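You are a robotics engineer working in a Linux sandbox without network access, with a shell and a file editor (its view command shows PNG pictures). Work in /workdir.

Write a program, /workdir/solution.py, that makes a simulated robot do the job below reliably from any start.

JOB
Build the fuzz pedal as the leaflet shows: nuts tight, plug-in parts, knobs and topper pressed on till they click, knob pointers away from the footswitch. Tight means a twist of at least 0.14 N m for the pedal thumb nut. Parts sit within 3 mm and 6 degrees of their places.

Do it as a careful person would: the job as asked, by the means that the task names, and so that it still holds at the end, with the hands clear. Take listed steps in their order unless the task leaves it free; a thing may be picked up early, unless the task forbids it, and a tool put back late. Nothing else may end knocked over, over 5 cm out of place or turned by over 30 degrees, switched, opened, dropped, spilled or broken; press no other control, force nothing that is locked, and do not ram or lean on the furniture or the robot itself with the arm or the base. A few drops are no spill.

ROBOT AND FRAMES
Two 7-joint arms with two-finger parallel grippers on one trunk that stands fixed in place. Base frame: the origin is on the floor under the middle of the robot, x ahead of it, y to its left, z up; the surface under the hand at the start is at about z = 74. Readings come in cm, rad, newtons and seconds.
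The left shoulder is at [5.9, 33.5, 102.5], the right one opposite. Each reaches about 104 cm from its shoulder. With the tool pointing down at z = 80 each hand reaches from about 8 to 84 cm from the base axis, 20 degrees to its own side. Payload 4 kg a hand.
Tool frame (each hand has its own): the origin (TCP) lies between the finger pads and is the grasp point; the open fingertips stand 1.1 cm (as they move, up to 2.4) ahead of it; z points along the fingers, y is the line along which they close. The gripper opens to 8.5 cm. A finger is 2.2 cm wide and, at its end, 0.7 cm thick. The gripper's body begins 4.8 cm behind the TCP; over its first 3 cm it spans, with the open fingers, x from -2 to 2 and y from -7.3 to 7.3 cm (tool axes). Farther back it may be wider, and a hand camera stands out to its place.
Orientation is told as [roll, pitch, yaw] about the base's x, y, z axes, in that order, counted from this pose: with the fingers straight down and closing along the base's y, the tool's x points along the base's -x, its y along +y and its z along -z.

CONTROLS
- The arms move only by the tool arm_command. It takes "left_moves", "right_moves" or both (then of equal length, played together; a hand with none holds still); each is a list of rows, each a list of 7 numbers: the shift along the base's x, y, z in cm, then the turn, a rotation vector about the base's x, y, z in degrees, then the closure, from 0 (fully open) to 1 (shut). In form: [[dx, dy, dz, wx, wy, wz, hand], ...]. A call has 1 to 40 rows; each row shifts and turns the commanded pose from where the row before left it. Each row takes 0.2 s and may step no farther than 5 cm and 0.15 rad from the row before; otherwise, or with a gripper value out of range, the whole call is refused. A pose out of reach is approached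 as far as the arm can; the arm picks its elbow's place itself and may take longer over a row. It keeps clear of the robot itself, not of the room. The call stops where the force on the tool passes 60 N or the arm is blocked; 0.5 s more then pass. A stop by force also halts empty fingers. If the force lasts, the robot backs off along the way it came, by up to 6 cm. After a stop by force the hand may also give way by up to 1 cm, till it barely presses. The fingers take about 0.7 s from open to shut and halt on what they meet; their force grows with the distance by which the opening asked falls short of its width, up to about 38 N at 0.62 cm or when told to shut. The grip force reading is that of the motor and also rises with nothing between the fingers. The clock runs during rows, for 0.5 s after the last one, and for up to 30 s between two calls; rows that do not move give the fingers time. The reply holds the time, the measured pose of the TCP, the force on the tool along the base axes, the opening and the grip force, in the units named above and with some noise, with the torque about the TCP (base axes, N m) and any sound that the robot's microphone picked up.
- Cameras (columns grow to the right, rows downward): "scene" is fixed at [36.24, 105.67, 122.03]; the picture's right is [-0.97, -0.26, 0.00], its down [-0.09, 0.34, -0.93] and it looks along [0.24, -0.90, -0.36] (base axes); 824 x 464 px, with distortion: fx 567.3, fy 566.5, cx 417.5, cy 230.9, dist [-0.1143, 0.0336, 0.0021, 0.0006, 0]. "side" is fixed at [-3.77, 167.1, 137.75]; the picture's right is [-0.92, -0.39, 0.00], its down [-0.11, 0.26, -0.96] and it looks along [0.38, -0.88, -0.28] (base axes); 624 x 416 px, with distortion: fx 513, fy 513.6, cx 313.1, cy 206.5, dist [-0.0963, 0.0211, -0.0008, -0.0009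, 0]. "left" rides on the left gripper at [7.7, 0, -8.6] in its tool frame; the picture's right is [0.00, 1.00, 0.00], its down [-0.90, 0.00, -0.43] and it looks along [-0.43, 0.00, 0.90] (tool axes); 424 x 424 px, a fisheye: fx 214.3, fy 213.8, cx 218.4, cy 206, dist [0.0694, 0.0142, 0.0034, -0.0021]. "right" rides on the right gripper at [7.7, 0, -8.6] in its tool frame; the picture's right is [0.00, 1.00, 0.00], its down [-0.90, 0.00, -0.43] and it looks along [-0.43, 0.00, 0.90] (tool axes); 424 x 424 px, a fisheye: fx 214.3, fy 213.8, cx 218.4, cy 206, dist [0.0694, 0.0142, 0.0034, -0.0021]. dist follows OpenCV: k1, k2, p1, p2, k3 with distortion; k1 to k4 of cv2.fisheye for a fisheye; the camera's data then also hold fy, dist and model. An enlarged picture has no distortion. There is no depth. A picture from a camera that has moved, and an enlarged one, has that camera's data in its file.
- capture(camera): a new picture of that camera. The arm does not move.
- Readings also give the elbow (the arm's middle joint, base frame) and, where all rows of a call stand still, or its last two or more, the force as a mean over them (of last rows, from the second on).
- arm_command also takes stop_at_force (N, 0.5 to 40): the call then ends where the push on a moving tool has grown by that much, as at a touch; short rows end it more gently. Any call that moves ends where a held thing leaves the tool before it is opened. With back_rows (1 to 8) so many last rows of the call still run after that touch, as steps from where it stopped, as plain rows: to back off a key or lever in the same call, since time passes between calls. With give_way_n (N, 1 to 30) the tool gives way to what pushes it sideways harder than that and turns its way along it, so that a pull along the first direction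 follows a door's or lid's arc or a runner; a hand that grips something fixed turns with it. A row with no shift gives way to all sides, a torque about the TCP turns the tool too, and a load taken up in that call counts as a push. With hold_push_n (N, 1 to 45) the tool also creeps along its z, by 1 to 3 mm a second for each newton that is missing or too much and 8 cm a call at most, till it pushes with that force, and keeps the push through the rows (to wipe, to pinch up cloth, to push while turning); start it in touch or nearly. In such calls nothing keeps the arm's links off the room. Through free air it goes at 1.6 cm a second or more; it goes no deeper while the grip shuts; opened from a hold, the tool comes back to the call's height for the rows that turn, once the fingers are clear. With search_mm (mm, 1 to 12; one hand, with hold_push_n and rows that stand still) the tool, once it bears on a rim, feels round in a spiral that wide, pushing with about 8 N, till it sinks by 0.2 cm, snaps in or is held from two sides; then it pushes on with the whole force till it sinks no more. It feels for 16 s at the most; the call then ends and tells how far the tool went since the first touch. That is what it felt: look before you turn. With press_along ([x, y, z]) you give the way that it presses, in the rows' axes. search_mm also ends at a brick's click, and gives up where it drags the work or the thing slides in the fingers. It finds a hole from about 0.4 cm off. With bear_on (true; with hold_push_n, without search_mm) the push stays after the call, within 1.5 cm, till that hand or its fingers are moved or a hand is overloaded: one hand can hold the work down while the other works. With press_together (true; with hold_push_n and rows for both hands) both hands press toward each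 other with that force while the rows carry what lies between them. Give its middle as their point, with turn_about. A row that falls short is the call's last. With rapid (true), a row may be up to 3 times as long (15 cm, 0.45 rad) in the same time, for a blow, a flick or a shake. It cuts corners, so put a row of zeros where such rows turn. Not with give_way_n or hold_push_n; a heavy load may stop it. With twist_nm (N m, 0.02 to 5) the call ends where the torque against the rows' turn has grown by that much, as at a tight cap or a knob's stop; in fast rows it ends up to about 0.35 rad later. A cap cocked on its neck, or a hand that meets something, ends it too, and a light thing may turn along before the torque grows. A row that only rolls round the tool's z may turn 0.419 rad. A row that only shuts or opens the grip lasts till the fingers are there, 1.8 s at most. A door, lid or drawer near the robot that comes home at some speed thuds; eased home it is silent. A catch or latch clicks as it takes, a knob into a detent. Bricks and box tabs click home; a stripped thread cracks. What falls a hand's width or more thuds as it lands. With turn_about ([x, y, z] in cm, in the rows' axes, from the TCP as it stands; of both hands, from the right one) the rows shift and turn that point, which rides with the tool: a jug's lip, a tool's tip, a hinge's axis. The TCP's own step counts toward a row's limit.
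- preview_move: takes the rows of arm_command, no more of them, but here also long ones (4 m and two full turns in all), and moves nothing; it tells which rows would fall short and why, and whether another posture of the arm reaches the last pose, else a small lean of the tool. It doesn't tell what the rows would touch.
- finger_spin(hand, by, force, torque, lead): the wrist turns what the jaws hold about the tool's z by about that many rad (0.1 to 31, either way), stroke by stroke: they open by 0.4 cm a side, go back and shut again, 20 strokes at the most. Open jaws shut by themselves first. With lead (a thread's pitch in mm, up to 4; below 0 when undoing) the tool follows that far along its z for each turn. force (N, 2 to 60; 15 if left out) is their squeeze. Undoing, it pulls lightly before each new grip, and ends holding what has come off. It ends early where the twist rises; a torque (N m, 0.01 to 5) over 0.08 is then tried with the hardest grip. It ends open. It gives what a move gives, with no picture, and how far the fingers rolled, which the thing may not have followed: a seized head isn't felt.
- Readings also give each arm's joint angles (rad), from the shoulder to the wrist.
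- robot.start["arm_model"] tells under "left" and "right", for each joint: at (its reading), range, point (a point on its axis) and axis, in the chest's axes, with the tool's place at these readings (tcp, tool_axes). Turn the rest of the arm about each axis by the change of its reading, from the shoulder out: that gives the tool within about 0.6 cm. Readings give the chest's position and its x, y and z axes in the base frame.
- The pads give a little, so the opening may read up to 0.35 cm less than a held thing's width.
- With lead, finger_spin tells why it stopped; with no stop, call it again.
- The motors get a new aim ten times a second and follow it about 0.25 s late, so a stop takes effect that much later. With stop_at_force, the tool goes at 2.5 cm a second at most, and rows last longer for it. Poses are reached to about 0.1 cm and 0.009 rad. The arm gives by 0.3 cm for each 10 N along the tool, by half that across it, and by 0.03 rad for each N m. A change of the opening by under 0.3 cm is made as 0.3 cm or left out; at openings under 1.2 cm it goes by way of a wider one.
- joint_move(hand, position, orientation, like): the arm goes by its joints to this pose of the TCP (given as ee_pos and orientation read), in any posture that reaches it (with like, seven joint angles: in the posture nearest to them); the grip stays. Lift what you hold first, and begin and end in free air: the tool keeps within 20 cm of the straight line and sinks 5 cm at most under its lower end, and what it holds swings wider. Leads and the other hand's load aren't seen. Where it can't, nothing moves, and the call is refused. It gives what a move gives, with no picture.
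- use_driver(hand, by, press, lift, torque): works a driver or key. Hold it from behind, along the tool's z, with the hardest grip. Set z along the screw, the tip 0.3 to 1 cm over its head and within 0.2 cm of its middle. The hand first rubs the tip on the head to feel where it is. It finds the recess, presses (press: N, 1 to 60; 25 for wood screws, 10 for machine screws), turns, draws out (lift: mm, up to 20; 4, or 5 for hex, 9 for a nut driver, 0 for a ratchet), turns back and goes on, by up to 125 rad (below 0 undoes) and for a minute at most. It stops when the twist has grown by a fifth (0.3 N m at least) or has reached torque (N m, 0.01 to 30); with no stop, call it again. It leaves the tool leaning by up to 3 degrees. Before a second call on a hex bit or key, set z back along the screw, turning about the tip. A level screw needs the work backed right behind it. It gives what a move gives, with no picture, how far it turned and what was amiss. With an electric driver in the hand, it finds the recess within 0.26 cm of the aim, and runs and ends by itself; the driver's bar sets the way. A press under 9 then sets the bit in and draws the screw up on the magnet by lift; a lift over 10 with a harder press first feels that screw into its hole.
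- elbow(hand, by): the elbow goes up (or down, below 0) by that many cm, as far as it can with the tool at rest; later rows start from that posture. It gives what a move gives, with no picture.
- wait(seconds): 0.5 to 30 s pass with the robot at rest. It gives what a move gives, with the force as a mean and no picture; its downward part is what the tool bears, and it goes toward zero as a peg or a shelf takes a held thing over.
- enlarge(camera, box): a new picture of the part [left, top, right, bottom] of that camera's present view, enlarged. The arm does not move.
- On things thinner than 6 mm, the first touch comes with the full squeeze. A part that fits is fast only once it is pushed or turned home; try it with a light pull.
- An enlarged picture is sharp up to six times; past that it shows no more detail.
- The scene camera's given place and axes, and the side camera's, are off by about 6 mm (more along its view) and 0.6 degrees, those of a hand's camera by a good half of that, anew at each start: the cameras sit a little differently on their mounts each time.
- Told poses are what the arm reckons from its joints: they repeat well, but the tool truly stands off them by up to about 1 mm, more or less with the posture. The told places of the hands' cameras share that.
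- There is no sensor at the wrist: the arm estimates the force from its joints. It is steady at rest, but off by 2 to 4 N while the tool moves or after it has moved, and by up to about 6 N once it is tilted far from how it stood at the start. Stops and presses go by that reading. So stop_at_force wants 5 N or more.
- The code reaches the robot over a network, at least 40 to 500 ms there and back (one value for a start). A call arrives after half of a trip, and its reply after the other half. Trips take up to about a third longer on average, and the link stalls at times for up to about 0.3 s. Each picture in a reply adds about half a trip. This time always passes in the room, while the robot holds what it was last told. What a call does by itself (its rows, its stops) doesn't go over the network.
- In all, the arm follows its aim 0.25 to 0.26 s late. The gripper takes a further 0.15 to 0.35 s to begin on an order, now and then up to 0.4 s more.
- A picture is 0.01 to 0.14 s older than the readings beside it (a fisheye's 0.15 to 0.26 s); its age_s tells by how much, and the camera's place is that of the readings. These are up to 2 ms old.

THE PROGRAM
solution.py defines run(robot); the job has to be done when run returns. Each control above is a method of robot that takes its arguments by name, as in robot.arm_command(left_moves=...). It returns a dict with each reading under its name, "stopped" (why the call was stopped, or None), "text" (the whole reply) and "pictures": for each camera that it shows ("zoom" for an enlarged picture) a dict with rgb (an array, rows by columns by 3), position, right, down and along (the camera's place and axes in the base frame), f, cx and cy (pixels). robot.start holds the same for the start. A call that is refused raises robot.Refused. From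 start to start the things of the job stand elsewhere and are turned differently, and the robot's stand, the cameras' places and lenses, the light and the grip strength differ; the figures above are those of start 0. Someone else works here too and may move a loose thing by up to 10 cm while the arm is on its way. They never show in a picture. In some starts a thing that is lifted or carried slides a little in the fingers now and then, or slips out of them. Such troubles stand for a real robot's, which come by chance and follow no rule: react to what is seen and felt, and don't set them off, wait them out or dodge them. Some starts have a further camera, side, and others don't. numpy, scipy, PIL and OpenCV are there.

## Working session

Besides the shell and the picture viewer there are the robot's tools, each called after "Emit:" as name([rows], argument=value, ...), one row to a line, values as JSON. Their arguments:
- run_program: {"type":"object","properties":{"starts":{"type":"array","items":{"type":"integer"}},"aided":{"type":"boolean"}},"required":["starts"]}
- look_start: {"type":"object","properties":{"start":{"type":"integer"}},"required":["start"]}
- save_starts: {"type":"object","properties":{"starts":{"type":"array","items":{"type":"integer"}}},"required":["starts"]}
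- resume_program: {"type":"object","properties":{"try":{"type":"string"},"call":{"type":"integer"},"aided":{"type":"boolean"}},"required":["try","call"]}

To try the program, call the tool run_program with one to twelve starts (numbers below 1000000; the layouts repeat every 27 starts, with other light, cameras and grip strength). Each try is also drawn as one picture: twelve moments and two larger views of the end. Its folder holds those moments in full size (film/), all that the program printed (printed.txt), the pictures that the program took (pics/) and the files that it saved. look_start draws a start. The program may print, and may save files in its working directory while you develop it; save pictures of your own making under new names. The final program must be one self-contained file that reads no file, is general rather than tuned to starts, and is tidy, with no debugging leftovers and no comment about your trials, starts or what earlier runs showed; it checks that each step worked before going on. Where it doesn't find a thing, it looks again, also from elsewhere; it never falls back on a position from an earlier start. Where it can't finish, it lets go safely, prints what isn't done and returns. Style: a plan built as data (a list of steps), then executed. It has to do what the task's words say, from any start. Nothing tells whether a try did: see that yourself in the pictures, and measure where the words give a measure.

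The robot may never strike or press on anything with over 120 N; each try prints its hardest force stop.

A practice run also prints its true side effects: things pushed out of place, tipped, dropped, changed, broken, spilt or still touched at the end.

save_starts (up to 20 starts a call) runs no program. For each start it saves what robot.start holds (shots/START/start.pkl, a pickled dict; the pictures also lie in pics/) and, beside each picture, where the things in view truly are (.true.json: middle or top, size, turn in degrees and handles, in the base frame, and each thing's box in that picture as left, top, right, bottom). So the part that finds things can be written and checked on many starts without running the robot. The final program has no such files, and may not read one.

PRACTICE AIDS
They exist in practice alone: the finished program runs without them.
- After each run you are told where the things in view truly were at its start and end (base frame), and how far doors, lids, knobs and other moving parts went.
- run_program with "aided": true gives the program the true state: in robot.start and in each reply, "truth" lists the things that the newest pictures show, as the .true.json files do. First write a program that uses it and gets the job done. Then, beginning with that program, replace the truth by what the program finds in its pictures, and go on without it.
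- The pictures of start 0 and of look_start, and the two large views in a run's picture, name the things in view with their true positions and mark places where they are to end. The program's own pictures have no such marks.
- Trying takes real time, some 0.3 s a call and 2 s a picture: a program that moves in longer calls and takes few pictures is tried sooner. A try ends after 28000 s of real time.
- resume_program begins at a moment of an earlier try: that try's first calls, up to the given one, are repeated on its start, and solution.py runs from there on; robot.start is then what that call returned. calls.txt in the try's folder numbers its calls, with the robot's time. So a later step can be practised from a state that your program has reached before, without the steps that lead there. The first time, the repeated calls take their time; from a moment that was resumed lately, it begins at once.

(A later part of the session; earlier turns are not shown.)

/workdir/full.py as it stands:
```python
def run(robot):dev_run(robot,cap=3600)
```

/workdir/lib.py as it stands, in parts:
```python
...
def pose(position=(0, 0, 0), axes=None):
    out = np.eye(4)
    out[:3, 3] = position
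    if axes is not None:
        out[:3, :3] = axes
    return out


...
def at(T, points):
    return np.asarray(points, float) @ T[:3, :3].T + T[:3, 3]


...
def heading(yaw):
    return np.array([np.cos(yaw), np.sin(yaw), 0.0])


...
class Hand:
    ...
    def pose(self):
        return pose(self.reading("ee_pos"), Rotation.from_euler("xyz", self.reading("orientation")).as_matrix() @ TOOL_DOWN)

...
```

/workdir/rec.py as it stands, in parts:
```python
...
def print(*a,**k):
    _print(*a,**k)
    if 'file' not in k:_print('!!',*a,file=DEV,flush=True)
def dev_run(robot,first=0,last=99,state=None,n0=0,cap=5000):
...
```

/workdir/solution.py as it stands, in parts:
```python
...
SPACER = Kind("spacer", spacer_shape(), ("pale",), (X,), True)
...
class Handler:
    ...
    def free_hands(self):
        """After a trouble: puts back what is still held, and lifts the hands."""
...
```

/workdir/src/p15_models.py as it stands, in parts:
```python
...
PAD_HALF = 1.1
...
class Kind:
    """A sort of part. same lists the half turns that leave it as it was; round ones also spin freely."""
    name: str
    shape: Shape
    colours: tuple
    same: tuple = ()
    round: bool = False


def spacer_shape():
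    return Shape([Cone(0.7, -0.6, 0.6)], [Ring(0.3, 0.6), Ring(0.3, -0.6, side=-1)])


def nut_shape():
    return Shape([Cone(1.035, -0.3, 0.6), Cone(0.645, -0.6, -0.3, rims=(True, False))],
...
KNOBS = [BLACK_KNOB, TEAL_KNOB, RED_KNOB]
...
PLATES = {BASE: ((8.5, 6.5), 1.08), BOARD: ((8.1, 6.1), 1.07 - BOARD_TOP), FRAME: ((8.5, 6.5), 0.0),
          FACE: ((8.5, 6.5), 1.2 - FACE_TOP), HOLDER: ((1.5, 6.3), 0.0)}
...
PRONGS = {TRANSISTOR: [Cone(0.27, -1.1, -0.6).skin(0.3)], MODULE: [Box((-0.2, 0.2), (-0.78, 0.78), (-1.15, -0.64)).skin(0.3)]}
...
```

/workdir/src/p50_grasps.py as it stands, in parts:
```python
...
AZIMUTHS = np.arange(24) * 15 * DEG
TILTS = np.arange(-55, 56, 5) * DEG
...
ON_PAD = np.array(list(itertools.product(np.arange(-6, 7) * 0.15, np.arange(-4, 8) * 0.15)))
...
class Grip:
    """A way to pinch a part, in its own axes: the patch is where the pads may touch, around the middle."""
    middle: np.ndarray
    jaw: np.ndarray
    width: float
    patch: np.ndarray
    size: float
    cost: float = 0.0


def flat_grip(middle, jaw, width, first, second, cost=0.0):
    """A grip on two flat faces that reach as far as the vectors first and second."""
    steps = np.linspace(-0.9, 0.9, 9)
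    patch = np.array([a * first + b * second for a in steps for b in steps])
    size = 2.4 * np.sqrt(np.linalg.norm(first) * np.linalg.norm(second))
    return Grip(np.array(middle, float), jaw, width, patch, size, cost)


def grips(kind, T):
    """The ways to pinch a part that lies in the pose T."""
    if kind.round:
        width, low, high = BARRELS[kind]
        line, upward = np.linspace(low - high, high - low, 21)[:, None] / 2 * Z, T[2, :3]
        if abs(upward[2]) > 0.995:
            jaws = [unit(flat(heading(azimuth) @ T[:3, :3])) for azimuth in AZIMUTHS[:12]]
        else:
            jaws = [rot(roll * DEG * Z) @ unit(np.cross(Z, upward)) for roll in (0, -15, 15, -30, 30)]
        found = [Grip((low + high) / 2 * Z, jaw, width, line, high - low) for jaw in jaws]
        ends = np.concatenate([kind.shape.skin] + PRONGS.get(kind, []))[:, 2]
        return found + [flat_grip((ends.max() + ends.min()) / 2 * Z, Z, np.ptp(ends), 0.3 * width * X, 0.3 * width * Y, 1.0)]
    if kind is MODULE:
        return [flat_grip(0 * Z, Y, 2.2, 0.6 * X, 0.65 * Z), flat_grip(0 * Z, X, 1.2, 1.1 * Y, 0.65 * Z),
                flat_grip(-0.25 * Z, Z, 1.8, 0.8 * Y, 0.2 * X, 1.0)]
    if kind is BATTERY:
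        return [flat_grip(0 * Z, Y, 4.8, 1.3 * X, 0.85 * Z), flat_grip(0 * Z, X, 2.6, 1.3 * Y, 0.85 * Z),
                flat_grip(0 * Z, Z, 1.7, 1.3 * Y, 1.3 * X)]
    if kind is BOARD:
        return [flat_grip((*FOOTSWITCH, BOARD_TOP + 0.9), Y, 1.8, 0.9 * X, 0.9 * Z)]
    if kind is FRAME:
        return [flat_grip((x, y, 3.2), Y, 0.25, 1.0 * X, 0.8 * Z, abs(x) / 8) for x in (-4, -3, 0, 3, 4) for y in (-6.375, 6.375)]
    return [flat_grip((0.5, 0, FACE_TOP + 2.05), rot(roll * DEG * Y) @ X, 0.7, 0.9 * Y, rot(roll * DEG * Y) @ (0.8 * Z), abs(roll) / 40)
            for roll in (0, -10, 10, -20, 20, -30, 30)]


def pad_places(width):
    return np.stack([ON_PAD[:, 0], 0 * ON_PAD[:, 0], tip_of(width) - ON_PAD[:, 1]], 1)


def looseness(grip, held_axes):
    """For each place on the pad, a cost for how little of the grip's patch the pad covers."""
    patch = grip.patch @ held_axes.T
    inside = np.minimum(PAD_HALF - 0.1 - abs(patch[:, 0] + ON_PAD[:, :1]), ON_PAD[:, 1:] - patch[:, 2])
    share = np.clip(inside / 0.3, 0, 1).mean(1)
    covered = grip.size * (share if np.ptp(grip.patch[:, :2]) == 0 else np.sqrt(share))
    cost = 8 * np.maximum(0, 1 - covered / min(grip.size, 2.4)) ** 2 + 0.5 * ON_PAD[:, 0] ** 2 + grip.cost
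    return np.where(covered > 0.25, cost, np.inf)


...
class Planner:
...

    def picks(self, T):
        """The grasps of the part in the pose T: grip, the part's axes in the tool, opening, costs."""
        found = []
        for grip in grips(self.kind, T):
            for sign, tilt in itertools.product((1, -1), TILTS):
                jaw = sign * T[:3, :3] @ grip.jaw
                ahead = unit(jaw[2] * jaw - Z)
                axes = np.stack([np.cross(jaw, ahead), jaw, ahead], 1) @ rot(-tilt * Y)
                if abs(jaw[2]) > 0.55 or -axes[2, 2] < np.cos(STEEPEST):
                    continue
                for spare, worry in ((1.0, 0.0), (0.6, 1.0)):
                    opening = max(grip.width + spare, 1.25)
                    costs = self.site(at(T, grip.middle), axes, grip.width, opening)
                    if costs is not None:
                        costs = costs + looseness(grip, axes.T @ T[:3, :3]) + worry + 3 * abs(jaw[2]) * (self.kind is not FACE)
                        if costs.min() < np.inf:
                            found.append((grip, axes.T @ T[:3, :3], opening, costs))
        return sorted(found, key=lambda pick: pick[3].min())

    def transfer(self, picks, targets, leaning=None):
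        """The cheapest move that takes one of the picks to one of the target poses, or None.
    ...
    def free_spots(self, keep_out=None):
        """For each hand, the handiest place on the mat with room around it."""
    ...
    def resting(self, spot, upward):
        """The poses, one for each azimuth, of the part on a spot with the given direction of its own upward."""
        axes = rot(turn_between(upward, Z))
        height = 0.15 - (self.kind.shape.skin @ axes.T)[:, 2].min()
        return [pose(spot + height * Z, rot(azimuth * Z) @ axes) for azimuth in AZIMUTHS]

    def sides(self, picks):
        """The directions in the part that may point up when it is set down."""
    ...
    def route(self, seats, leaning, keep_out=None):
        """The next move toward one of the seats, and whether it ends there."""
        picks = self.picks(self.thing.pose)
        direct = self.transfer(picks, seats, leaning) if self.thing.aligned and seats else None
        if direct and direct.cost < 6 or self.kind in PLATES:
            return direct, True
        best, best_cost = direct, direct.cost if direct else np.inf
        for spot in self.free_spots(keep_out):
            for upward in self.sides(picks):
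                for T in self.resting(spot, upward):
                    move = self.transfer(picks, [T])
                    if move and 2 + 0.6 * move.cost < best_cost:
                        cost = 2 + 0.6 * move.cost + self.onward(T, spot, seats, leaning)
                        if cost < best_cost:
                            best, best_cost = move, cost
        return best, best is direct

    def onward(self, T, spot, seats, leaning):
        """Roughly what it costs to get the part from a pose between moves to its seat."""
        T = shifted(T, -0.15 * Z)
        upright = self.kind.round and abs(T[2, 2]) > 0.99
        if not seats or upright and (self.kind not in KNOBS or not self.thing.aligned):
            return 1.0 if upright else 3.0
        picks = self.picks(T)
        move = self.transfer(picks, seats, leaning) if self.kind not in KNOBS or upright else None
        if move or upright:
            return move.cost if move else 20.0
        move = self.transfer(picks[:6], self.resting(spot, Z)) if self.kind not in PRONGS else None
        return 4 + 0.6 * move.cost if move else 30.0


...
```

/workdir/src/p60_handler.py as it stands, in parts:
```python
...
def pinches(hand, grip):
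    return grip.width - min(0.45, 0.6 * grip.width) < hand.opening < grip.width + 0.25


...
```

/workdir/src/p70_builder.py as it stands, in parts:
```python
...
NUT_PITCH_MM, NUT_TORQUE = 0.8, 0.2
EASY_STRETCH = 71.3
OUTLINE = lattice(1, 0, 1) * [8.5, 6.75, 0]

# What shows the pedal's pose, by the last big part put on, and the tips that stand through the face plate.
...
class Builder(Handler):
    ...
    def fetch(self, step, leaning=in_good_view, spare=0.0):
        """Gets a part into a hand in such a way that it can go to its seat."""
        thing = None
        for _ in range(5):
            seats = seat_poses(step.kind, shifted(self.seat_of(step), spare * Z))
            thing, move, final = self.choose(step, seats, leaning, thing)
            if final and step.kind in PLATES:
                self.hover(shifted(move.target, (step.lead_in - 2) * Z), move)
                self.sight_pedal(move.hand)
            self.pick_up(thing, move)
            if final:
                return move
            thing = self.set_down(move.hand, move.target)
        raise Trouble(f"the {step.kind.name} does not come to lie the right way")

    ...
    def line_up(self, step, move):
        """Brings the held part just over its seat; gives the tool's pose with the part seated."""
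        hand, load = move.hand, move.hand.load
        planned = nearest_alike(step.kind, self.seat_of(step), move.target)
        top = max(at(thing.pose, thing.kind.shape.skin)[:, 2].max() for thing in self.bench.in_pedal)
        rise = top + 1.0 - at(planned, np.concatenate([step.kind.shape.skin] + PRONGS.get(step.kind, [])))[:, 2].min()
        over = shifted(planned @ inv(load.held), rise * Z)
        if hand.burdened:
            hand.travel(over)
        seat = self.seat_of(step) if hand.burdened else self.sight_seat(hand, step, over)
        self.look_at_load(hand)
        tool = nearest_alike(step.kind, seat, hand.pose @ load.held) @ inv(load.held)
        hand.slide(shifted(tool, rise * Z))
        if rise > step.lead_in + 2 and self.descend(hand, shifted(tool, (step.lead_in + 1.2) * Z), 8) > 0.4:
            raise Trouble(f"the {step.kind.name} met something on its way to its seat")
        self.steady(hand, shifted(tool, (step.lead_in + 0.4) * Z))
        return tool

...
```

```bash
cd /workdir && cat rec.py full.py off.py build.py mkres.py fv.py; ls runs
```

```text
import pickle as _pickle, time as _time, sys as _s
np.set_printoptions(precision=3,suppress=True,linewidth=200)
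class Enough(BaseException):pass
DEV=open('dev.txt','w')
def dbg(*a):
    print(*a,file=DEV);DEV.flush()
class Rec:
    """dev only: logs every call, and every view"""
    def __init__(s,robot,n0=0,cap=3000):
        s._r=robot;s.start=robot.start;s.cap=cap
        if 'arm_model' not in s.start or 'left' not in s.start.get('pictures',{}):
            base=_pickle.load(open(globals().get('BASE_PKL','/workdir/shots/0/start.pkl'),'rb'));s.start={**base,**robot.start,'pictures':base['pictures']}
        s.Refused=robot.Refused;s.n=n0;s.f=open('log.pkl','wb');s.last=robot.start;s.truth={};s.t0=_time.time()
        s._put('start',{},robot.start)
    def _put(s,name,k,r):
        q={a:b for a,b in r.items() if a!='pictures'}
        _pickle.dump((s.n,name,k,q),s.f);s.f.flush()
        s.last=r
    def __getattr__(s,name):
        def f(**k):
            if _time.time()-s.t0>s.cap:raise Enough()
            r=getattr(s._r,name)(**k);s.n+=1;s._put(name,k,r)
            if name!='enlarge':
                h=k.get('hand') or ('left' if 'left_moves' in k else 'right')
                fr=_s._getframe(1);names=[]
                while fr and len(names)<3:
                    if fr.f_code.co_name not in('call','follow','slide','go_over','wrapped'):names.append(fr.f_code.co_name)
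                    fr=fr.f_back
                snd=' '.join(l for l in r['text'].split('\n') if not l.startswith(('t:','left_','right_','chest','left joints','right joints','head pan','stops so far')))
                dbg(f"  {s.n} t{r['t']:.0f} {'<'.join(names[:2])} {h[0]}",np.array(r[h+'_ee_pos']),'F',np.array(r[h+'_force']),'w',r[h+'_opening'],snd.replace("the force on the tool changed by as much as was asked; the commanded pose now lies on the row's line, as far along as the tool got",'FORCE')[:300])
            return r
        return f
_views=open('views.pkl','wb')
_look=Hand.look
def _rlook(self,*a,**k):
    v=_look(self,*a,**k);r=self.rig.robot
    v.n=r.n;fr=_s._getframe(1)
    while fr.f_code.co_name in('picture','pictures'):fr=fr.f_back
    _pickle.dump(dict(n=r.n,hand=self.name,tag=globals().get('TAG') or fr.f_code.co_name,camera=v.camera,tool=v.tool,opening=v.opening,f=v.f,cx=v.centre[0],cy=v.centre[1],truth=r.last.get('truth'),jpg=cv2.imencode('.png',v.rgb)[1]),_views);_views.flush()
    return v
Hand.look=_rlook
KIND={k.name:k for k in SMALL_KINDS+list(PLATES)+[RESTS]}
_fits=open('fits.pkl','wb');_fit=refit
def refit(views,shape,T,*a,**k):
    r=_fit(views,shape,T,*a,**k);who=_s._getframe(1).f_code.co_name
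    if who in WATCH:
        name=[n for n,kk in KIND.items() if kk.shape is shape]+['S:'+kk.name for kk,sh in SIGHTS.items() if sh is shape]+['T:'+kk.name for kk,sh in TIPS.items() if sh is shape]+['?']
        _pickle.dump(dict(n=[v.n for v in views],who=who,shape=name[0],T0=T,T=r.pose,score=r.score,tool=who=='look_at_load'),_fits);_fits.flush()
        dbg(f'  {views[-1].n} fit {who} {name[0]} {r.score:.2f} n{r.points} d',r.pose[:3,3]-T[:3,3],'r',(rotvec(r.pose[:3,:3]@T[:3,:3].T)/DEG).round(1),'at',r.pose[:3,3])
    return r
WATCH={'confirm','look_at_load','sight_pedal','check_seated','sight_seat'}
_rec=recognise
def recognise(views,place,kinds):
    t=_time.process_time();f=_rec(views,place,kinds)
    dbg(f'  {views[0].n} rec {place[:2].round(1)} '+' '.join('%s %.2f t%d;'%(k.name,r.score,angle(r.pose[:3,2],Z)/DEG) for k,r in f[:2])+' %.1fs'%(_time.process_time()-t))
    return f
def tilt_of(R):return round(np.arcsin(R[2,0])/DEG)
def az_of(R):return round(yaw_of(np.cross(R[:,1],Z)*-1)/DEG)
def desc(m,T):
    a=(T@inv(m.held))[:3,:3];b=(m.target@inv(m.held))[:3,:3];g=at(m.held,m.grip.middle)
    return f'{m.hand.name[0]} c{m.cost:.1f} {az_of(a)}/{tilt_of(a)}>{az_of(b)}/{tilt_of(b)} ({g[0]:.2f},{tip_of(m.grip.width)-g[2]:.2f}) w{m.grip.width:.2f}'
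_pick=Handler.pick_up
def _rpick(self,thing,move):
    dbg('PICK',thing.kind.name,thing.place,'t%.0f'%(angle(thing.pose[:3,2],Z)/DEG),desc(move,thing.pose),'->',move.target[:3,3],'t%.0f'%(angle(move.target[:3,2],Z)/DEG))
    return _pick(self,thing,move)
Handler.pick_up=_rpick
def save_state(b,i):
    B=b.bench
    _pickle.dump(dict(n=b.rig.robot.n,i=i,mounts=[h.mount for h in b.rig.hands],aims=[h.aim for h in b.rig.hands],closures=[h.closure for h in b.rig.hands],mat=B.mat.pose,pedal=B.pedal,built=[(k.name,T) for k,T in B.built],
        loose=[(t.kind.name,t.pose,t.aligned) for t in B.loose],fixtures=[(t.kind.name,t.pose) for t in B.fixtures],clutter=B.clutter.astype(np.float16),
        extra={k:v for k,v in vars(b).items() if k not in('rig','bench')}),open(f'state{i}.pkl','wb'))
    dbg(f'STATE {i} call {b.rig.robot.n} real {_time.time()-b.rig.robot.t0:.0f} cpu {_time.process_time():.0f}')
def load_state(b,f):
    S=_pickle.load(open(f,'rb'));B=b.bench
    for k,h in enumerate(b.rig.hands):
        h.mount=S['mounts'][k]
        if 'aims' in S:h.aim=S['aims'][k];h.closure=S['closures'][k]
    B.mat.pose=S['mat'];B.pedal=S['pedal'];B.clutter=S['clutter'].astype(np.float32)
    B.loose=[Thing(KIND[n],T,a) for n,T,a in S['loose']];B.fixtures=[Thing(KIND[n],T) for n,T in S['fixtures']]
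    if 'built' in S:B.built=[(KIND[n],T) for n,T in S['built']]
    vars(b).update(S.get('extra',{}))
    return S
def tru(rig,*names):
    for t in rig.readings.get('truth') or []:
        if any(n in t['name'] for n in names) and t['centre'][2]>76.3:dbg('   T',t['name'],t['centre'],t['yaw'],t['tilt'])

_print=print
def print(*a,**k):
    _print(*a,**k)
    if 'file' not in k:_print('!!',*a,file=DEV,flush=True)
def dev_run(robot,first=0,last=99,state=None,n0=0,cap=5000):
    _pickle.dump(robot.start,open('start.pkl','wb'))
    b=Builder(Rig(Rec(robot,n0,cap)))
    if state:load_state(b,state);b.bench.astray=False
    try:
        for i,step in list(enumerate(PLAN))[first:last]:
            dbg('== step',i,step)
            ok=b.perform(step,[l.kind for l in PLAN[i:]])
            if step.kind:tru(b.rig,'base',step.kind.name.split()[-1])
            save_state(b,i+1)
            if not ok:print('Not done from',i,step);break
        else:print('built')
        b.withdraw()
    except Enough:print('TIME CAP')
    return b
_tk=Bench.take_stock
def _rtk(self,w):
    _tk(self,w);dbg('STOCK call',self.rig.robot.n,'lacking',[k.name for k in self.lacking(w,[*SMALL_KINDS,*PLATES])])
    save_state(type('B',(),dict(bench=self,rig=self.rig))(),'S%d'%self.rig.robot.n)
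Bench.take_stock=_rtk
def run(robot):dev_run(robot,cap=3600)
from dv import *
import time,sys
from types import SimpleNamespace as NS
def load_bench(d):
    s=int(d.split('start')[1]);S=pickle.load(open(d+'/stock.pkl','rb'))
    rig=Rig(NS(start=pickle.load(open(f'/workdir/shots/{s%27}/start.pkl','rb'))));B=Bench(rig)
    B.mat.pose=S['mat'];B.pedal=S['pedal'];B.clutter=S['clutter'].astype(np.float32)
    B.loose=[Thing(KIND[n],T,a) for n,T,a in S['loose']];B.fixtures=[Thing(KIND[n],T) for n,T in S['fixtures']]
    return B
def tilt_of(R):return round(np.arcsin(R[2,0])/DEG)
def az_of(R):return round(yaw_of(np.cross(R[:,1],Z)*-1)/DEG)
def desc(m,T):
    a=(T@inv(m.held))[:3,:3];b=(m.target@inv(m.held))[:3,:3];g=at(m.held,m.grip.middle)
    return f'{m.hand.name[0]} c{m.cost:.1f} {az_of(a)}/{tilt_of(a)}>{az_of(b)}/{tilt_of(b)} ({g[0]:.2f},{tip_of(m.grip.width)-g[2]:.2f})'
STEPS=[(SPACER,(*p,.6),1.0) for p in POSTS]+[(BOARD,(0,0,0),0),(MODULE,(.6,0,2.61),0)]+[(TRANSISTOR,(*p,2.56),0) for p in SOCKETS]+[(BATTERY,(-2.6,0,2.21),0),(FRAME,(0,0,0),0),(FACE,(0,0,0),0),None]+[(NUT,(*p,4.8),0) for p in POSTS]+[(TOPPER,(-5.8,0,5.6),0)]+[(k,(*p,5.4),0) for k,p in zip(KNOBS,POTS)]
if __name__=='__main__':
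  for d in sys.argv[1:]:
    B=load_bench(d);print('==',d)
    for st in STEPS:
        if st is None:B.pedal=shifted(B.pedal,[62-B.pedal[0,3],0,0]);continue
        k,p,lift=st;th=[t for t in B.loose if t.kind is k][0];t0=time.time();out=f'{k.name[:10]} t{angle(th.pose[:3,2],Z)/DEG:.0f}:'
        for it in range(4):
            m,done=Planner(B,th).route(seat_poses(k,shifted(B.pedal@pose(p),lift*Z)),straight_down if k is NUT else in_good_view)
            if m is None:out+=' NONE';break
            out+=' '+desc(m,th.pose)
            if done:break
            out+=f' stage({m.target[0,3]:.0f},{m.target[1,3]:.0f}) t{angle(m.target[:3,2],Z)/DEG:.0f};'
            th.pose=shifted(m.target,-.15*Z);th.aligned=True
        B.loose.remove(th);B.built.append((k,pose(p)))
        print(out,'%.0fs'%(time.time()-t0))
import glob,sys,os
def text(extra=None):
    t=''.join(open(f).read() for f in sorted(glob.glob('/workdir/src/p*.py')))
    return t
if __name__=='__main__':
    t=text()
    open('/workdir/lib.py','w').write(t)
    if len(sys.argv)>1:
        for a in sys.argv[1:]:
            if a!='final': t+='\n\n'+open(a).read()
        open('/workdir/solution.py','w').write(t.rstrip()+'\n')
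"""python3 mkres.py rundir state_i last [extra.py]: solution.py that resumes from a saved state"""
import sys,pickle,subprocess
d,i,last=sys.argv[1],int(sys.argv[2]),int(sys.argv[3]);s=int(d.split('start')[1])
S=pickle.load(open(f'runs/{d}/state{i}.pkl','rb'))
extra=open(sys.argv[4]).read() if len(sys.argv)>4 else ''
open('r1.py','w').write(f'''BASE_PKL='/workdir/runs/{d}/start.pkl' if __import__('os').path.exists('/workdir/runs/{d}/start.pkl') else '/workdir/shots/{s%27}/start.pkl'
def after(b):pass
{extra}
def run(robot):
    b=Builder(Rig(Rec(robot,{S['n']})));load_state(b,'/workdir/runs/{d}/state{i}.pkl')
    for i,step in list(enumerate(PLAN))[{i}:{last}]:
        dbg('== step',i,step.action,step.kind and step.kind.name)
        b.perform(step) if hasattr(b,'perform') else getattr(b,step.action)(step)
        save_state(b,i+1)
    after(b)
''')
subprocess.run('python3 build.py rec.py r1.py',shell=True);print('resume',d,S['n'])
"""python3 fv.py rundir n1 n2 ...: draws the logged fits on their views"""
from dv import *
import sys
d='runs/'+sys.argv[1];ns=[int(a) for a in sys.argv[2:]]
F=loadall(d+'/fits.pkl');ims=[]
for r in iviews(d):
    if r['n'] in ns:
        v=mk(r);fs=[f for f in F if v.n in f['n']];items=[]
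        if fs:
            f=fs[-1];sh=SIGHTS[KIND[f['shape'][2:]]] if f['shape'].startswith('S:') else TIPS[KIND[f['shape'][2:]]] if f['shape'].startswith('T:') else KIND[f['shape']].shape
            items=[(sh,v.tool@f['T'] if f['tool'] else f['T'])]
        ims.append(label(draw(v,items,1.5),f'{v.n} {v.tag}'))
tile(ims,'pics/a.png',min(3,len(ims)),1)
003_start0
004_start0
005_start0
006_start0
007_start0
008_start0
009_start0
010_start0
011_start0
012_start0
013_start0
014_start0
015_start0
016_start0
016_start10
016_start2
016_start20
017_start0
017_start1
017_start2
017_start3
017_start4
017_start5
017_start6
017_start7
017_start8
018_start1
019_start1
020_start1
021_start1
022_start1
022_start2
022_start3
022_start4
```

```bash
cd /workdir && python3 - <<'E'
import re
p='src/p50_grasps.py';s=open(p).read()
s=s.replace('''    size: float
    cost: float = 0.0

''','''    size: float
    cost: float = 0.0
    rough: bool = False

''',1)
s=s.replace('''def pad_places(width):''','''def rough_grips(kind, T):
    """Level pinches from all sides, for a part that is hemmed in; it turns as the fingers shut."""
    found, points = [], kind.hull
    for azimuth in AZIMUTHS[:12]:
        jaw, across = heading(azimuth) @ T[:3, :3], heading(azimuth + np.pi / 2) @ T[:3, :3]
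        middle = jaw * ((points @ jaw).max() + (points @ jaw).min()) / 2
        found.append(flat_grip(middle, jaw, np.ptp(points @ jaw), 0.4 * across, 0.4 * T[2, :3], 3.0))
        found[-1].rough = True
    return found


def pad_places(width):''',1)
s=s.replace('''    inside = np.minimum(PAD_HALF - 0.1 - abs(patch[:, 0] + ON_PAD[:, :1]), ON_PAD[:, 1:] - patch[:, 2])
    share = np.clip(inside / 0.3, 0, 1).mean(1)
    covered = grip.size * (share if np.ptp(grip.patch[:, :2]) == 0 else np.sqrt(share))
    cost = 8 * np.maximum(0, 1 - covered / min(grip.size, 2.4)) ** 2 + 0.5 * ON_PAD[:, 0] ** 2 + grip.cost
    return np.where(covered > 0.25, cost, np.inf)
''','''    inside = np.minimum(PAD_HALF - 0.05 - abs(patch[:, 0] + ON_PAD[:, :1]), ON_PAD[:, 1:] - patch[:, 2])
    shares = np.array([(inside > 0).mean(1), np.clip(inside / 0.3, 0, 1).mean(1)])
    touched, covered = grip.size * (shares if np.ptp(grip.patch[:, :2]) == 0 else np.sqrt(shares))
    cost = 8 * np.maximum(0, 1 - covered / min(grip.size, 2.4)) ** 2 + 0.5 * ON_PAD[:, 0] ** 2 + grip.cost
    return np.where(touched > 0.42, cost, np.inf)
''',1)
s=s.replace("ends = np.concatenate([kind.shape.skin] + PRONGS.get(kind, []))[:, 2]","ends = kind.hull[:, 2]")
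s=s.replace('''    def picks(self, T):
        """The grasps of the part in the pose T: grip, the part's axes in the tool, opening, costs."""
        found = []
        for grip in grips(self.kind, T):
            for sign, tilt in itertools.product((1, -1), TILTS):''','''    def picks(self, T, ways=None):
        """The grasps of the part in the pose T: grip, the part's axes in the tool, opening, costs."""
        found = []
        for grip in ways or grips(self.kind, T):
            for sign, tilt in itertools.product((1, -1), TILTS):''',1)
s=s.replace('''        picks = self.picks(self.thing.pose)
        direct = self.transfer(picks, seats, leaning) if self.thing.aligned and seats else None
        if direct and direct.cost < 6 or self.kind in PLATES:
            return direct, True
        best, best_cost = direct, direct.cost if direct else np.inf
        for spot in self.free_spots(keep_out):
            for upward in self.sides(picks):
                for T in self.resting(spot, upward):
                    move = self.transfer(picks, [T])
                    if move and 2 + 0.6 * move.cost < best_cost:
                        cost = 2 + 0.6 * move.cost + self.onward(T, spot, seats, leaning)
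                        if cost < best_cost:
                            best, best_cost = move, cost
        return best, best is direct
''','''        picks = self.picks(self.thing.pose)
        direct = self.transfer(picks, seats, leaning) if self.thing.aligned and seats else None
        if direct and direct.cost < 7 or self.kind in PLATES:
            return direct, True
        best, best_cost, spots = direct, direct.cost if direct else np.inf, self.free_spots(keep_out)
        for spot in spots:
            for upward in self.sides(picks):
                for T in self.resting(spot, upward):
                    move = self.transfer(picks, [T])
                    if move and 3 + 0.6 * move.cost < best_cost:
                        cost = 2 + 0.6 * move.cost + self.onward(T, spot, seats, leaning)
                        if cost < best_cost:
                            best, best_cost = move, cost
        if best is None:
            picks = self.picks(self.thing.pose, rough_grips(self.kind, self.thing.pose))
            places = [T for spot in spots for T in self.resting(spot, self.thing.pose[2, :3])]
            return self.transfer(picks, places) if places else None, False
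        return best, best is direct
''',1)
s=s.replace('''        picks = self.picks(T)
        move = self.transfer(picks, seats, leaning) if self.kind not in KNOBS or upright else None
        if move or upright:
            return move.cost if move else 20.0
        move = self.transfer(picks[:6], self.resting(spot, Z)) if self.kind not in PRONGS else None
        return 4 + 0.6 * move.cost if move else 30.0
''','''        picks = self.picks(T, None if upright else grips(self.kind, T)[:1 if self.kind.round else 2])
        move = self.transfer(picks, seats, leaning) if self.kind not in KNOBS or upright else None
        if move or upright:
            return move.cost if move else np.inf
        move = self.transfer(picks[:6], self.resting(spot, Z)) if self.kind not in PRONGS else None
        return 4 + 0.6 * move.cost if move else np.inf
''',1)
open(p,'w').write(s)
p='src/p15_models.py';s=open(p).read()
s=s.replace('''    round: bool = False

''','''    round: bool = False

    @cached_property
    def hull(self):
        """Points all over the part, its pins or legs included."""
        return np.concatenate([self.shape.skin] + PRONGS.get(self, []))

''',1)
open(p,'w').write(s)
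p='src/p70_builder.py';s=open(p).read()
s=s.replace("at(planned, np.concatenate([step.kind.shape.skin] + PRONGS.get(step.kind, [])))","at(planned, step.kind.hull)")
open(p,'w').write(s)
p='src/p60_handler.py';s=open(p).read()
s=s.replace('''    return grip.width - min(0.45, 0.6 * grip.width) < hand.opening < grip.width + 0.25''','''    return (0.5 if grip.rough else grip.width - min(0.45, 0.6 * grip.width)) < hand.opening < grip.width + 0.25''')
open(p,'w').write(s)
E
python3 build.py; cat dv.py | head -40; (time python3 off.py runs/017_start0 runs/017_start1) 2>&1 | cut -c1-220
```

```text
from lib import *
import pickle,glob
from tile import tile
np.set_printoptions(precision=3,suppress=True,linewidth=170)
def told(p):
    R=np.stack([p['right'],p['down'],p['along']],1);u,_,vt=np.linalg.svd(R)
    return pose(p['position'],u@vt)
NOM=pose([7.69,0,-8.59],np.stack([[0,1,0],unit([-.9027,0,-.4303]),unit([-.4303,0,.9027])],1))
def oldview(f,opening=8.53,fix=np.eye(4)):
    p=pickle.load(open(f,'rb'));c=told(p)
    return View(p,c@fix,c@inv(NOM),opening)
def draw(v,items,scale=2,crop=None,gamma=.8):
    im=cv2.resize((255*(v.rgb[...,::-1]/255.)**gamma).astype(np.uint8),None,fx=scale,fy=scale,interpolation=cv2.INTER_CUBIC)
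    allp=[]
    for k,(s,T) in enumerate(items):
        _,uv,_=v.outline(s,T)
        for u in (uv+.5)*scale-.5:
            cv2.circle(im,tuple(int(round(a*16)) for a in u),12,[(255,0,255),(0,255,255),(0,0,255),(255,255,0)][k%4],-1,cv2.LINE_AA,4);allp.append(u)
    if crop and allp:
        c=((np.min(allp,0)+np.max(allp,0))/2).astype(int)
        im=cv2.getRectSubPix(im,(crop,crop),(float(c[0]),float(c[1])))
    return im
def loadall(f):
    out=[]
    with open(f,'rb') as h:
        while True:
            try:out.append(pickle.load(h))
            except EOFError:return out
def run_dir(k):
    return sorted(glob.glob(f'/workdir/runs/{int(k):03d}_*'))[-1] if str(k).isdigit() else k
def views(d):
    out=[]
    for r in loadall(run_dir(d)+'/views.pkl'):
        r['rgb']=cv2.imdecode(r.pop('jpg'),1)
        v=View(r,r['camera'],r['tool'],r['opening']);v.n=r['n'];v.tag=r['tag'];v.hand=r['hand'];v.truth=r['truth'];out.append(v)
    return out
def log(d):return loadall(run_dir(d)+'/log.pkl')
def label(im,t):
    im=np.ascontiguousarray(im).copy();cv2.putText(im,str(t),(3,14),0,.5,(255,0,255),1);return im
def sheet(V,out='pics/a.png',cols=4,scale=1):tile([label(v.rgb[...,::-1],f'{v.n} {v.tag}') for v in V],out,cols,scale)
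== runs/017_start0
spacer t0: l c1.8 90/20>-5/20 (-0.75,0.30) 2s
spacer t0: r c1.6 75/20>4/20 (-0.75,0.30) 2s
spacer t90: l c3.2 0/-35>-60/55 (0.45,0.30) 1s
spacer t180: l c1.4 0/10>-28/10 (-0.15,0.30) 2s
circuit bo t0: l c1.0 0/10>0/10 (0.00,0.15) 0s
module t90: r c5.2 -71/-45>0/45 (0.15,-0.30) 0s
transistor t90: l c4.0 0/0>-110/0 (0.75,0.30) stage(59,24) t90; l c0.0 -47/0>43/0 (0.00,0.30) stage(59,24) t90; l c6.4 -137/-55>-77/35 (0.60,0.00) 10s
transistor t90: r c0.0 -3/0>-105/0 (0.00,0.30) stage(64,-34) t90; r c6.4 -105/-55>60/35 (0.60,0.00) 6s
battery t0: r c2.1 -59/5>0/5 (-0.15,0.00) 0s
wall frame t0: r c0.7 0/15>0/15 (0.30,0.90) 1s
face plate t1: l c0.5 -90/15>-90/15 (0.00,1.05) 1s
thumb nut t0: l c1.5 -105/0>84/0 (0.00,0.45) 2s
thumb nut t0: NONE 4s
thumb nut t0: r c0.6 0/0>0/0 (0.00,0.45) 2s
thumb nut t0: NONE 4s
topper t0: r c1.4 15/5>15/5 (-0.30,0.45) 1s
black knob t0: r c1.1 30/20>3/20 (-0.60,0.60) 1s
teal knob t93: r c10.4 22/43>78/-49 (-0.30,-0.30) stage(60,-32) t0; r c0.9 -30/10>-45/10 (-0.45,0.60) 8s
red knob t0: r c0.9 45/5>128/5 (0.00,0.60) 2s
== runs/017_start1
spacer t180: r c2.0 45/30>0/30 (-0.75,0.30) 2s
spacer t0: l c1.4 -15/40>-45/40 (-0.60,0.45) 2s
spacer t0: r c1.4 60/5>69/5 (-0.45,0.45) 2s
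spacer t0: r c1.3 135/0>-99/0 (0.00,0.45) 2s
circuit bo t0: r c1.0 0/10>0/10 (0.00,0.15) 0s
module t75: l c7.1 56/-27>0/43 (0.30,-0.30) 5s
transistor t90: l c0.0 -71/0>75/0 (0.00,0.30) stage(59,22) t90; l c6.4 75/-55>-75/35 (0.60,0.00) 7s
transistor t90: r c0.0 73/0>-91/0 (0.30,0.30) stage(60,-38) t90; r c6.4 -91/-55>59/35 (0.60,0.00) 7s
battery t0: r c2.5 -14/15>0/15 (-0.15,-0.15) 0s
wall frame t0: r c0.6 0/15>0/15 (0.30,1.05) 1s
face plate t0: l c0.9 -90/14>-90/14 (0.00,1.05) 1s
thumb nut t0: r c0.4 90/0>15/0 (0.00,0.60) 2s
thumb nut t0: NONE 3s
thumb nut t0: l c0.3 -15/0>-15/0 (0.00,0.45) 2s
thumb nut t0: r c0.3 60/0>-94/0 (0.00,0.45) 2s
topper t180: r c3.2 0/55>49/-29 (-0.75,0.30) stage(60,-38) t96; r c1.9 -131/-50>-11/46 (0.15,0.45) 7s
black knob t0: r c1.4 -15/30>45/30 (-0.60,0.60) 1s
teal knob t0: r c3.3 90/-5>26/-5 (0.60,0.45) 2s
red knob t0: r c0.9 -60/5>-50/5 (-0.15,0.60) 2s

real	1m36.513s
user	1m36.437s
sys	0m0.168s
```

```bash
cd /workdir && for s in 1 2 3 4; do awk '/== step 6/,/== step 7/' runs/022_start$s/dev.txt | tail -19 | cut -c1-170; echo; done
```

```text
  351 t730 line_up<press l [ 71.11 -12.77  85.67] F [ 0.9  0.7 -1.9] w 2.21 
  352 t732 descend<line_up l [ 71.14 -12.71  82.08] F [0.8 1.  0.6] w 2.21 
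  353 t734 steady<line_up l [ 71.07 -12.72  81.31] F [-0.2  1.7  1.4] w 2.21 
  354 t736 steady<line_up l [ 71.09 -12.61  81.39] F [ 0.4  1.6 -1.6] w 2.21 
  355 t738 steady<line_up l [ 71.04 -12.59  81.42] F [0.6 1.5 0.2] w 2.21 
  356 t740 descend<work_in l [ 71.03 -12.65  81.02] F [0.1 1.5 0.8] w 2.21 stopped in row 3 (left hand): FORCE
  357 t744 wiggle<work_in l [ 71.11 -12.69  80.97] F [-0.4  0.8  4.5] w 2.21 
  358 t745 descend<work_in l [ 71.11 -12.7   80.92] F [-2.4  2.2  9. ] w 2.21 
  359 t749 wiggle<work_in l [ 71.12 -12.7   80.93] F [-0.6  1.3  6.2] w 2.21 
  360 t751 press<perform l [ 71.1  -12.69  80.82] F [-4.2  3.8 14.8] w 2.21 
  361 t753 press<perform l [ 71.15 -12.66  80.27] F [-7.8  6.  23.1] w 2.21 heard: snap
  362 t755 set_opening<let_go l [ 71.13 -12.66  80.27] F [ 0.1 -0.2 -0.3] w 2.96 
  363 t756 let_go<press l [ 71.05 -12.57  80.66] F [ 2.2  2.1 -0.8] w 2.96 
  364 t758 check_seated<press l [ 70.98 -12.57  83.19] F [-0.1  1.6 -1.6] w 2.96 
  365 fit check_seated module 0.73 n120 d [-0.034 -0.031 -0.02 ] r [ 0.  -0.1  0. ] at [ 73.01  -12.62   78.853]
   T pedal base [72.5, -12.5, 78.3] -90.0 0
   T clipping module [73.0, -12.6, 78.6] 90.0 0
STATE 7 call 365 real 1041 cpu 113
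== step 7 press the transistor

  243 fit sight_pedal S:circuit board 0.86 n654 d [ 0.044 -0.13   0.038] r [ 0. -0. -0.] at [72.543 -2.577 76.151]
  244 fit look_at_load module 0.62 n69 d [-0.03   0.022  0.022] r [ 0.  -1.9 -0.1] at [0.108 0.022 2.742]
  245 t480 line_up<press l [71.08 -2.67 85.84] F [-2.1  2.4 -2.5] w 2.21 
  246 t482 descend<line_up l [71.16 -2.52 82.2 ] F [-2.3  0.7 -0.2] w 2.21 
  247 t484 steady<line_up l [71.19 -2.59 81.42] F [-1.7  1.2 -0.6] w 2.21 
  248 t486 steady<line_up l [71.04 -2.57 81.47] F [-2.1  0.9 -0.2] w 2.21 
  249 t487 descend<work_in l [71.03 -2.68 80.93] F [-3.3  1.2  4.4] w 2.21 
  250 t491 wiggle<work_in l [71.01 -2.69 80.88] F [-3.9  2.7  5.5] w 2.21 
  251 t492 descend<work_in l [71.04 -2.66 80.89] F [-6.   3.8  9. ] w 2.21 
  252 t496 wiggle<work_in l [71.04 -2.66 80.88] F [-3.3  2.5  5.6] w 2.21 
  253 t498 press<perform l [71.07 -2.61 80.48] F [-6.8  3.5 14. ] w 2.21 heard: snap
  254 t500 set_opening<let_go l [71.11 -2.59 80.4 ] F [-2.   1.1 -0.3] w 2.99 
  255 t502 let_go<press l [71.06 -2.52 81.94] F [-1.2  1.8 -3.5] w 2.99 
  256 t503 check_seated<press l [71.07 -2.61 84.41] F [-1.3  0.4 -1.9] w 2.99 
  257 fit check_seated module 0.73 n120 d [-0.01  -0.079  0.002] r [ 0.  -0.1 -0.1] at [73.132 -2.656 78.763]
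   T pedal base [72.5, -2.5, 78.3] -90.0 0
   T clipping module [73.1, -2.6, 78.6] 90.0 2
STATE 7 call 257 real 738 cpu 58
== step 7 press the transistor

  248 fit look_at_load module 0.76 n63 d [ 0.02  -0.    -0.055] r [-0. -2.  0.] at [ 0.17 -0.    2.75]
  249 t454 line_up<press r [71.04 -7.75 85.91] F [0.5 2.  1.6] w 2.2 
  250 t456 descend<line_up r [71.03 -7.73 82.27] F [ 2.6  1.9 -0.5] w 2.2 
  251 t458 steady<line_up r [71.07 -7.75 81.52] F [0.2 2.  1.1] w 2.2 
  252 t460 steady<line_up r [71.06 -7.56 81.43] F [ 1.3  0.3 -0.8] w 2.2 
  253 t461 descend<work_in r [71.03 -7.57 81.24] F [ 0.8  1.2 -0.3] w 2.2 stopped in row 2 (right hand): FORCE
  254 t464 wiggle<work_in r [71.   -7.53 81.01] F [-2.2  1.9  5.5] w 2.2 
  255 t466 descend<work_in r [70.98 -7.53 80.96] F [-1.3  1.7  2.4] w 2.2 stopped in row 1 (right hand): FORCE
  256 t469 wiggle<work_in r [71.01 -7.52 80.96] F [-1.4  1.5  6.6] w 2.2 
  257 t471 press<perform r [71.01 -7.55 80.76] F [-5.  -0.1 13.5] w 2.2 
  258 t473 press<perform r [71.07 -7.54 80.49] F [-10.8  -1.9  25.6] w 2.2 heard: snap
  259 t475 set_opening<let_go r [71.05 -7.56 80.5 ] F [1.  0.8 0.3] w 2.97 
  260 t476 let_go<press r [71.01 -7.64 81.16] F [ 1.8  1.8 -1. ] w 2.97 
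  261 t478 check_seated<press r [71.08 -7.59 83.72] F [ 0.7  0.9 -1.3] w 2.97 
  262 fit check_seated module 0.71 n120 d [-0.097  0.048 -0.007] r [ 0.  -0.1  0. ] at [73.093 -7.514 78.81 ]
   T pedal base [72.5, -7.5, 78.3] -90.0 0
   T clipping module [73.1, -7.5, 78.6] 90.0 0
STATE 7 call 262 real 740 cpu 67
== step 7 press the transistor

  245 fit look_at_load module 0.74 n98 d [-0.114  0.005  0.056] r [ 0.1 -1.9 -0. ] at [0.635 0.005 2.519]
  246 t517 line_up<press r [71.51  2.31 86.29] F [-0.8  0.8 -0.8] w 2.2 
  247 t519 descend<line_up r [71.49  2.33 82.71] F [-0.5  1.   1.3] w 2.2 
  248 t521 steady<line_up r [71.52  2.36 81.99] F [-0.4  0.3  1.7] w 2.2 
  249 t523 steady<line_up r [71.69  2.49 81.86] F [-1.9  0.4  1.1] w 2.2 
  250 t525 descend<work_in r [71.7   2.5  81.38] F [-2.5  0.   6.1] w 2.2 
  251 t529 wiggle<work_in r [71.75  2.55 81.33] F [-3.  -1.5  6. ] w 2.2 
  252 t530 descend<work_in r [71.74  2.55 81.3 ] F [-2.2 -0.5  7.5] w 2.2 
  253 t534 wiggle<work_in r [71.75  2.54 81.29] F [-2.1  0.6  6.7] w 2.2 
  254 t536 press<perform r [71.76  2.58 81.08] F [-6.1 -2.  15.4] w 2.2 
  255 t538 press<perform r [71.75  2.61 80.8 ] F [-10.9  -5.   25.6] w 2.2 heard: snap
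  256 t540 set_opening<let_go r [71.74  2.61 80.8 ] F [-1.1  0.8  1.5] w 2.95 
  257 t542 let_go<press r [71.68  2.53 81.19] F [-1.2  0.7 -1.3] w 2.95 
  258 t543 check_seated<press r [71.71  2.47 83.75] F [-1.2  0.9  0.1] w 2.95 
  259 fit check_seated module 0.65 n120 d [-0.011 -0.012  0.004] r [-0.  -0.   0.3] at [73.083  2.496 78.827]
   T pedal base [72.5, 2.5, 78.3] -90.0 0
   T clipping module [73.1, 2.5, 78.6] 90.0 0
STATE 7 call 259 real 797 cpu 65
== step 7 press the transistor
```

```bash
cd /workdir && python3 - <<'E'
p='src/p70_builder.py';s=open(p).read()
s=s.replace("EASY_STRETCH = 71.3\n","EASY_STRETCH = 71.3\nATTEMPTS = 5\n")
s=s.replace('''        for _ in range(5):
            try:
                self.free_hands()''','''        for _ in range(ATTEMPTS):
            try:
                self.free_hands()''')
open(p,'w').write(s)
p='rec.py';s=open(p).read()
s=s.replace("            if not ok:print('Not done from',i,step);break\n","            if not ok:\n                print('FAILED',i,step)\n                if step.kind in PLATES or step.kind is SPACER or step.kind is None:break\n")
open(p,'w').write(s)
open('full.py','w').write("ATTEMPTS=2\ndef run(robot):dev_run(robot,cap=3000)\n")
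E
python3 build.py rec.py full.py && python3 -c "import ast;ast.parse(open('solution.py').read())"
```

```text
(no output)
```

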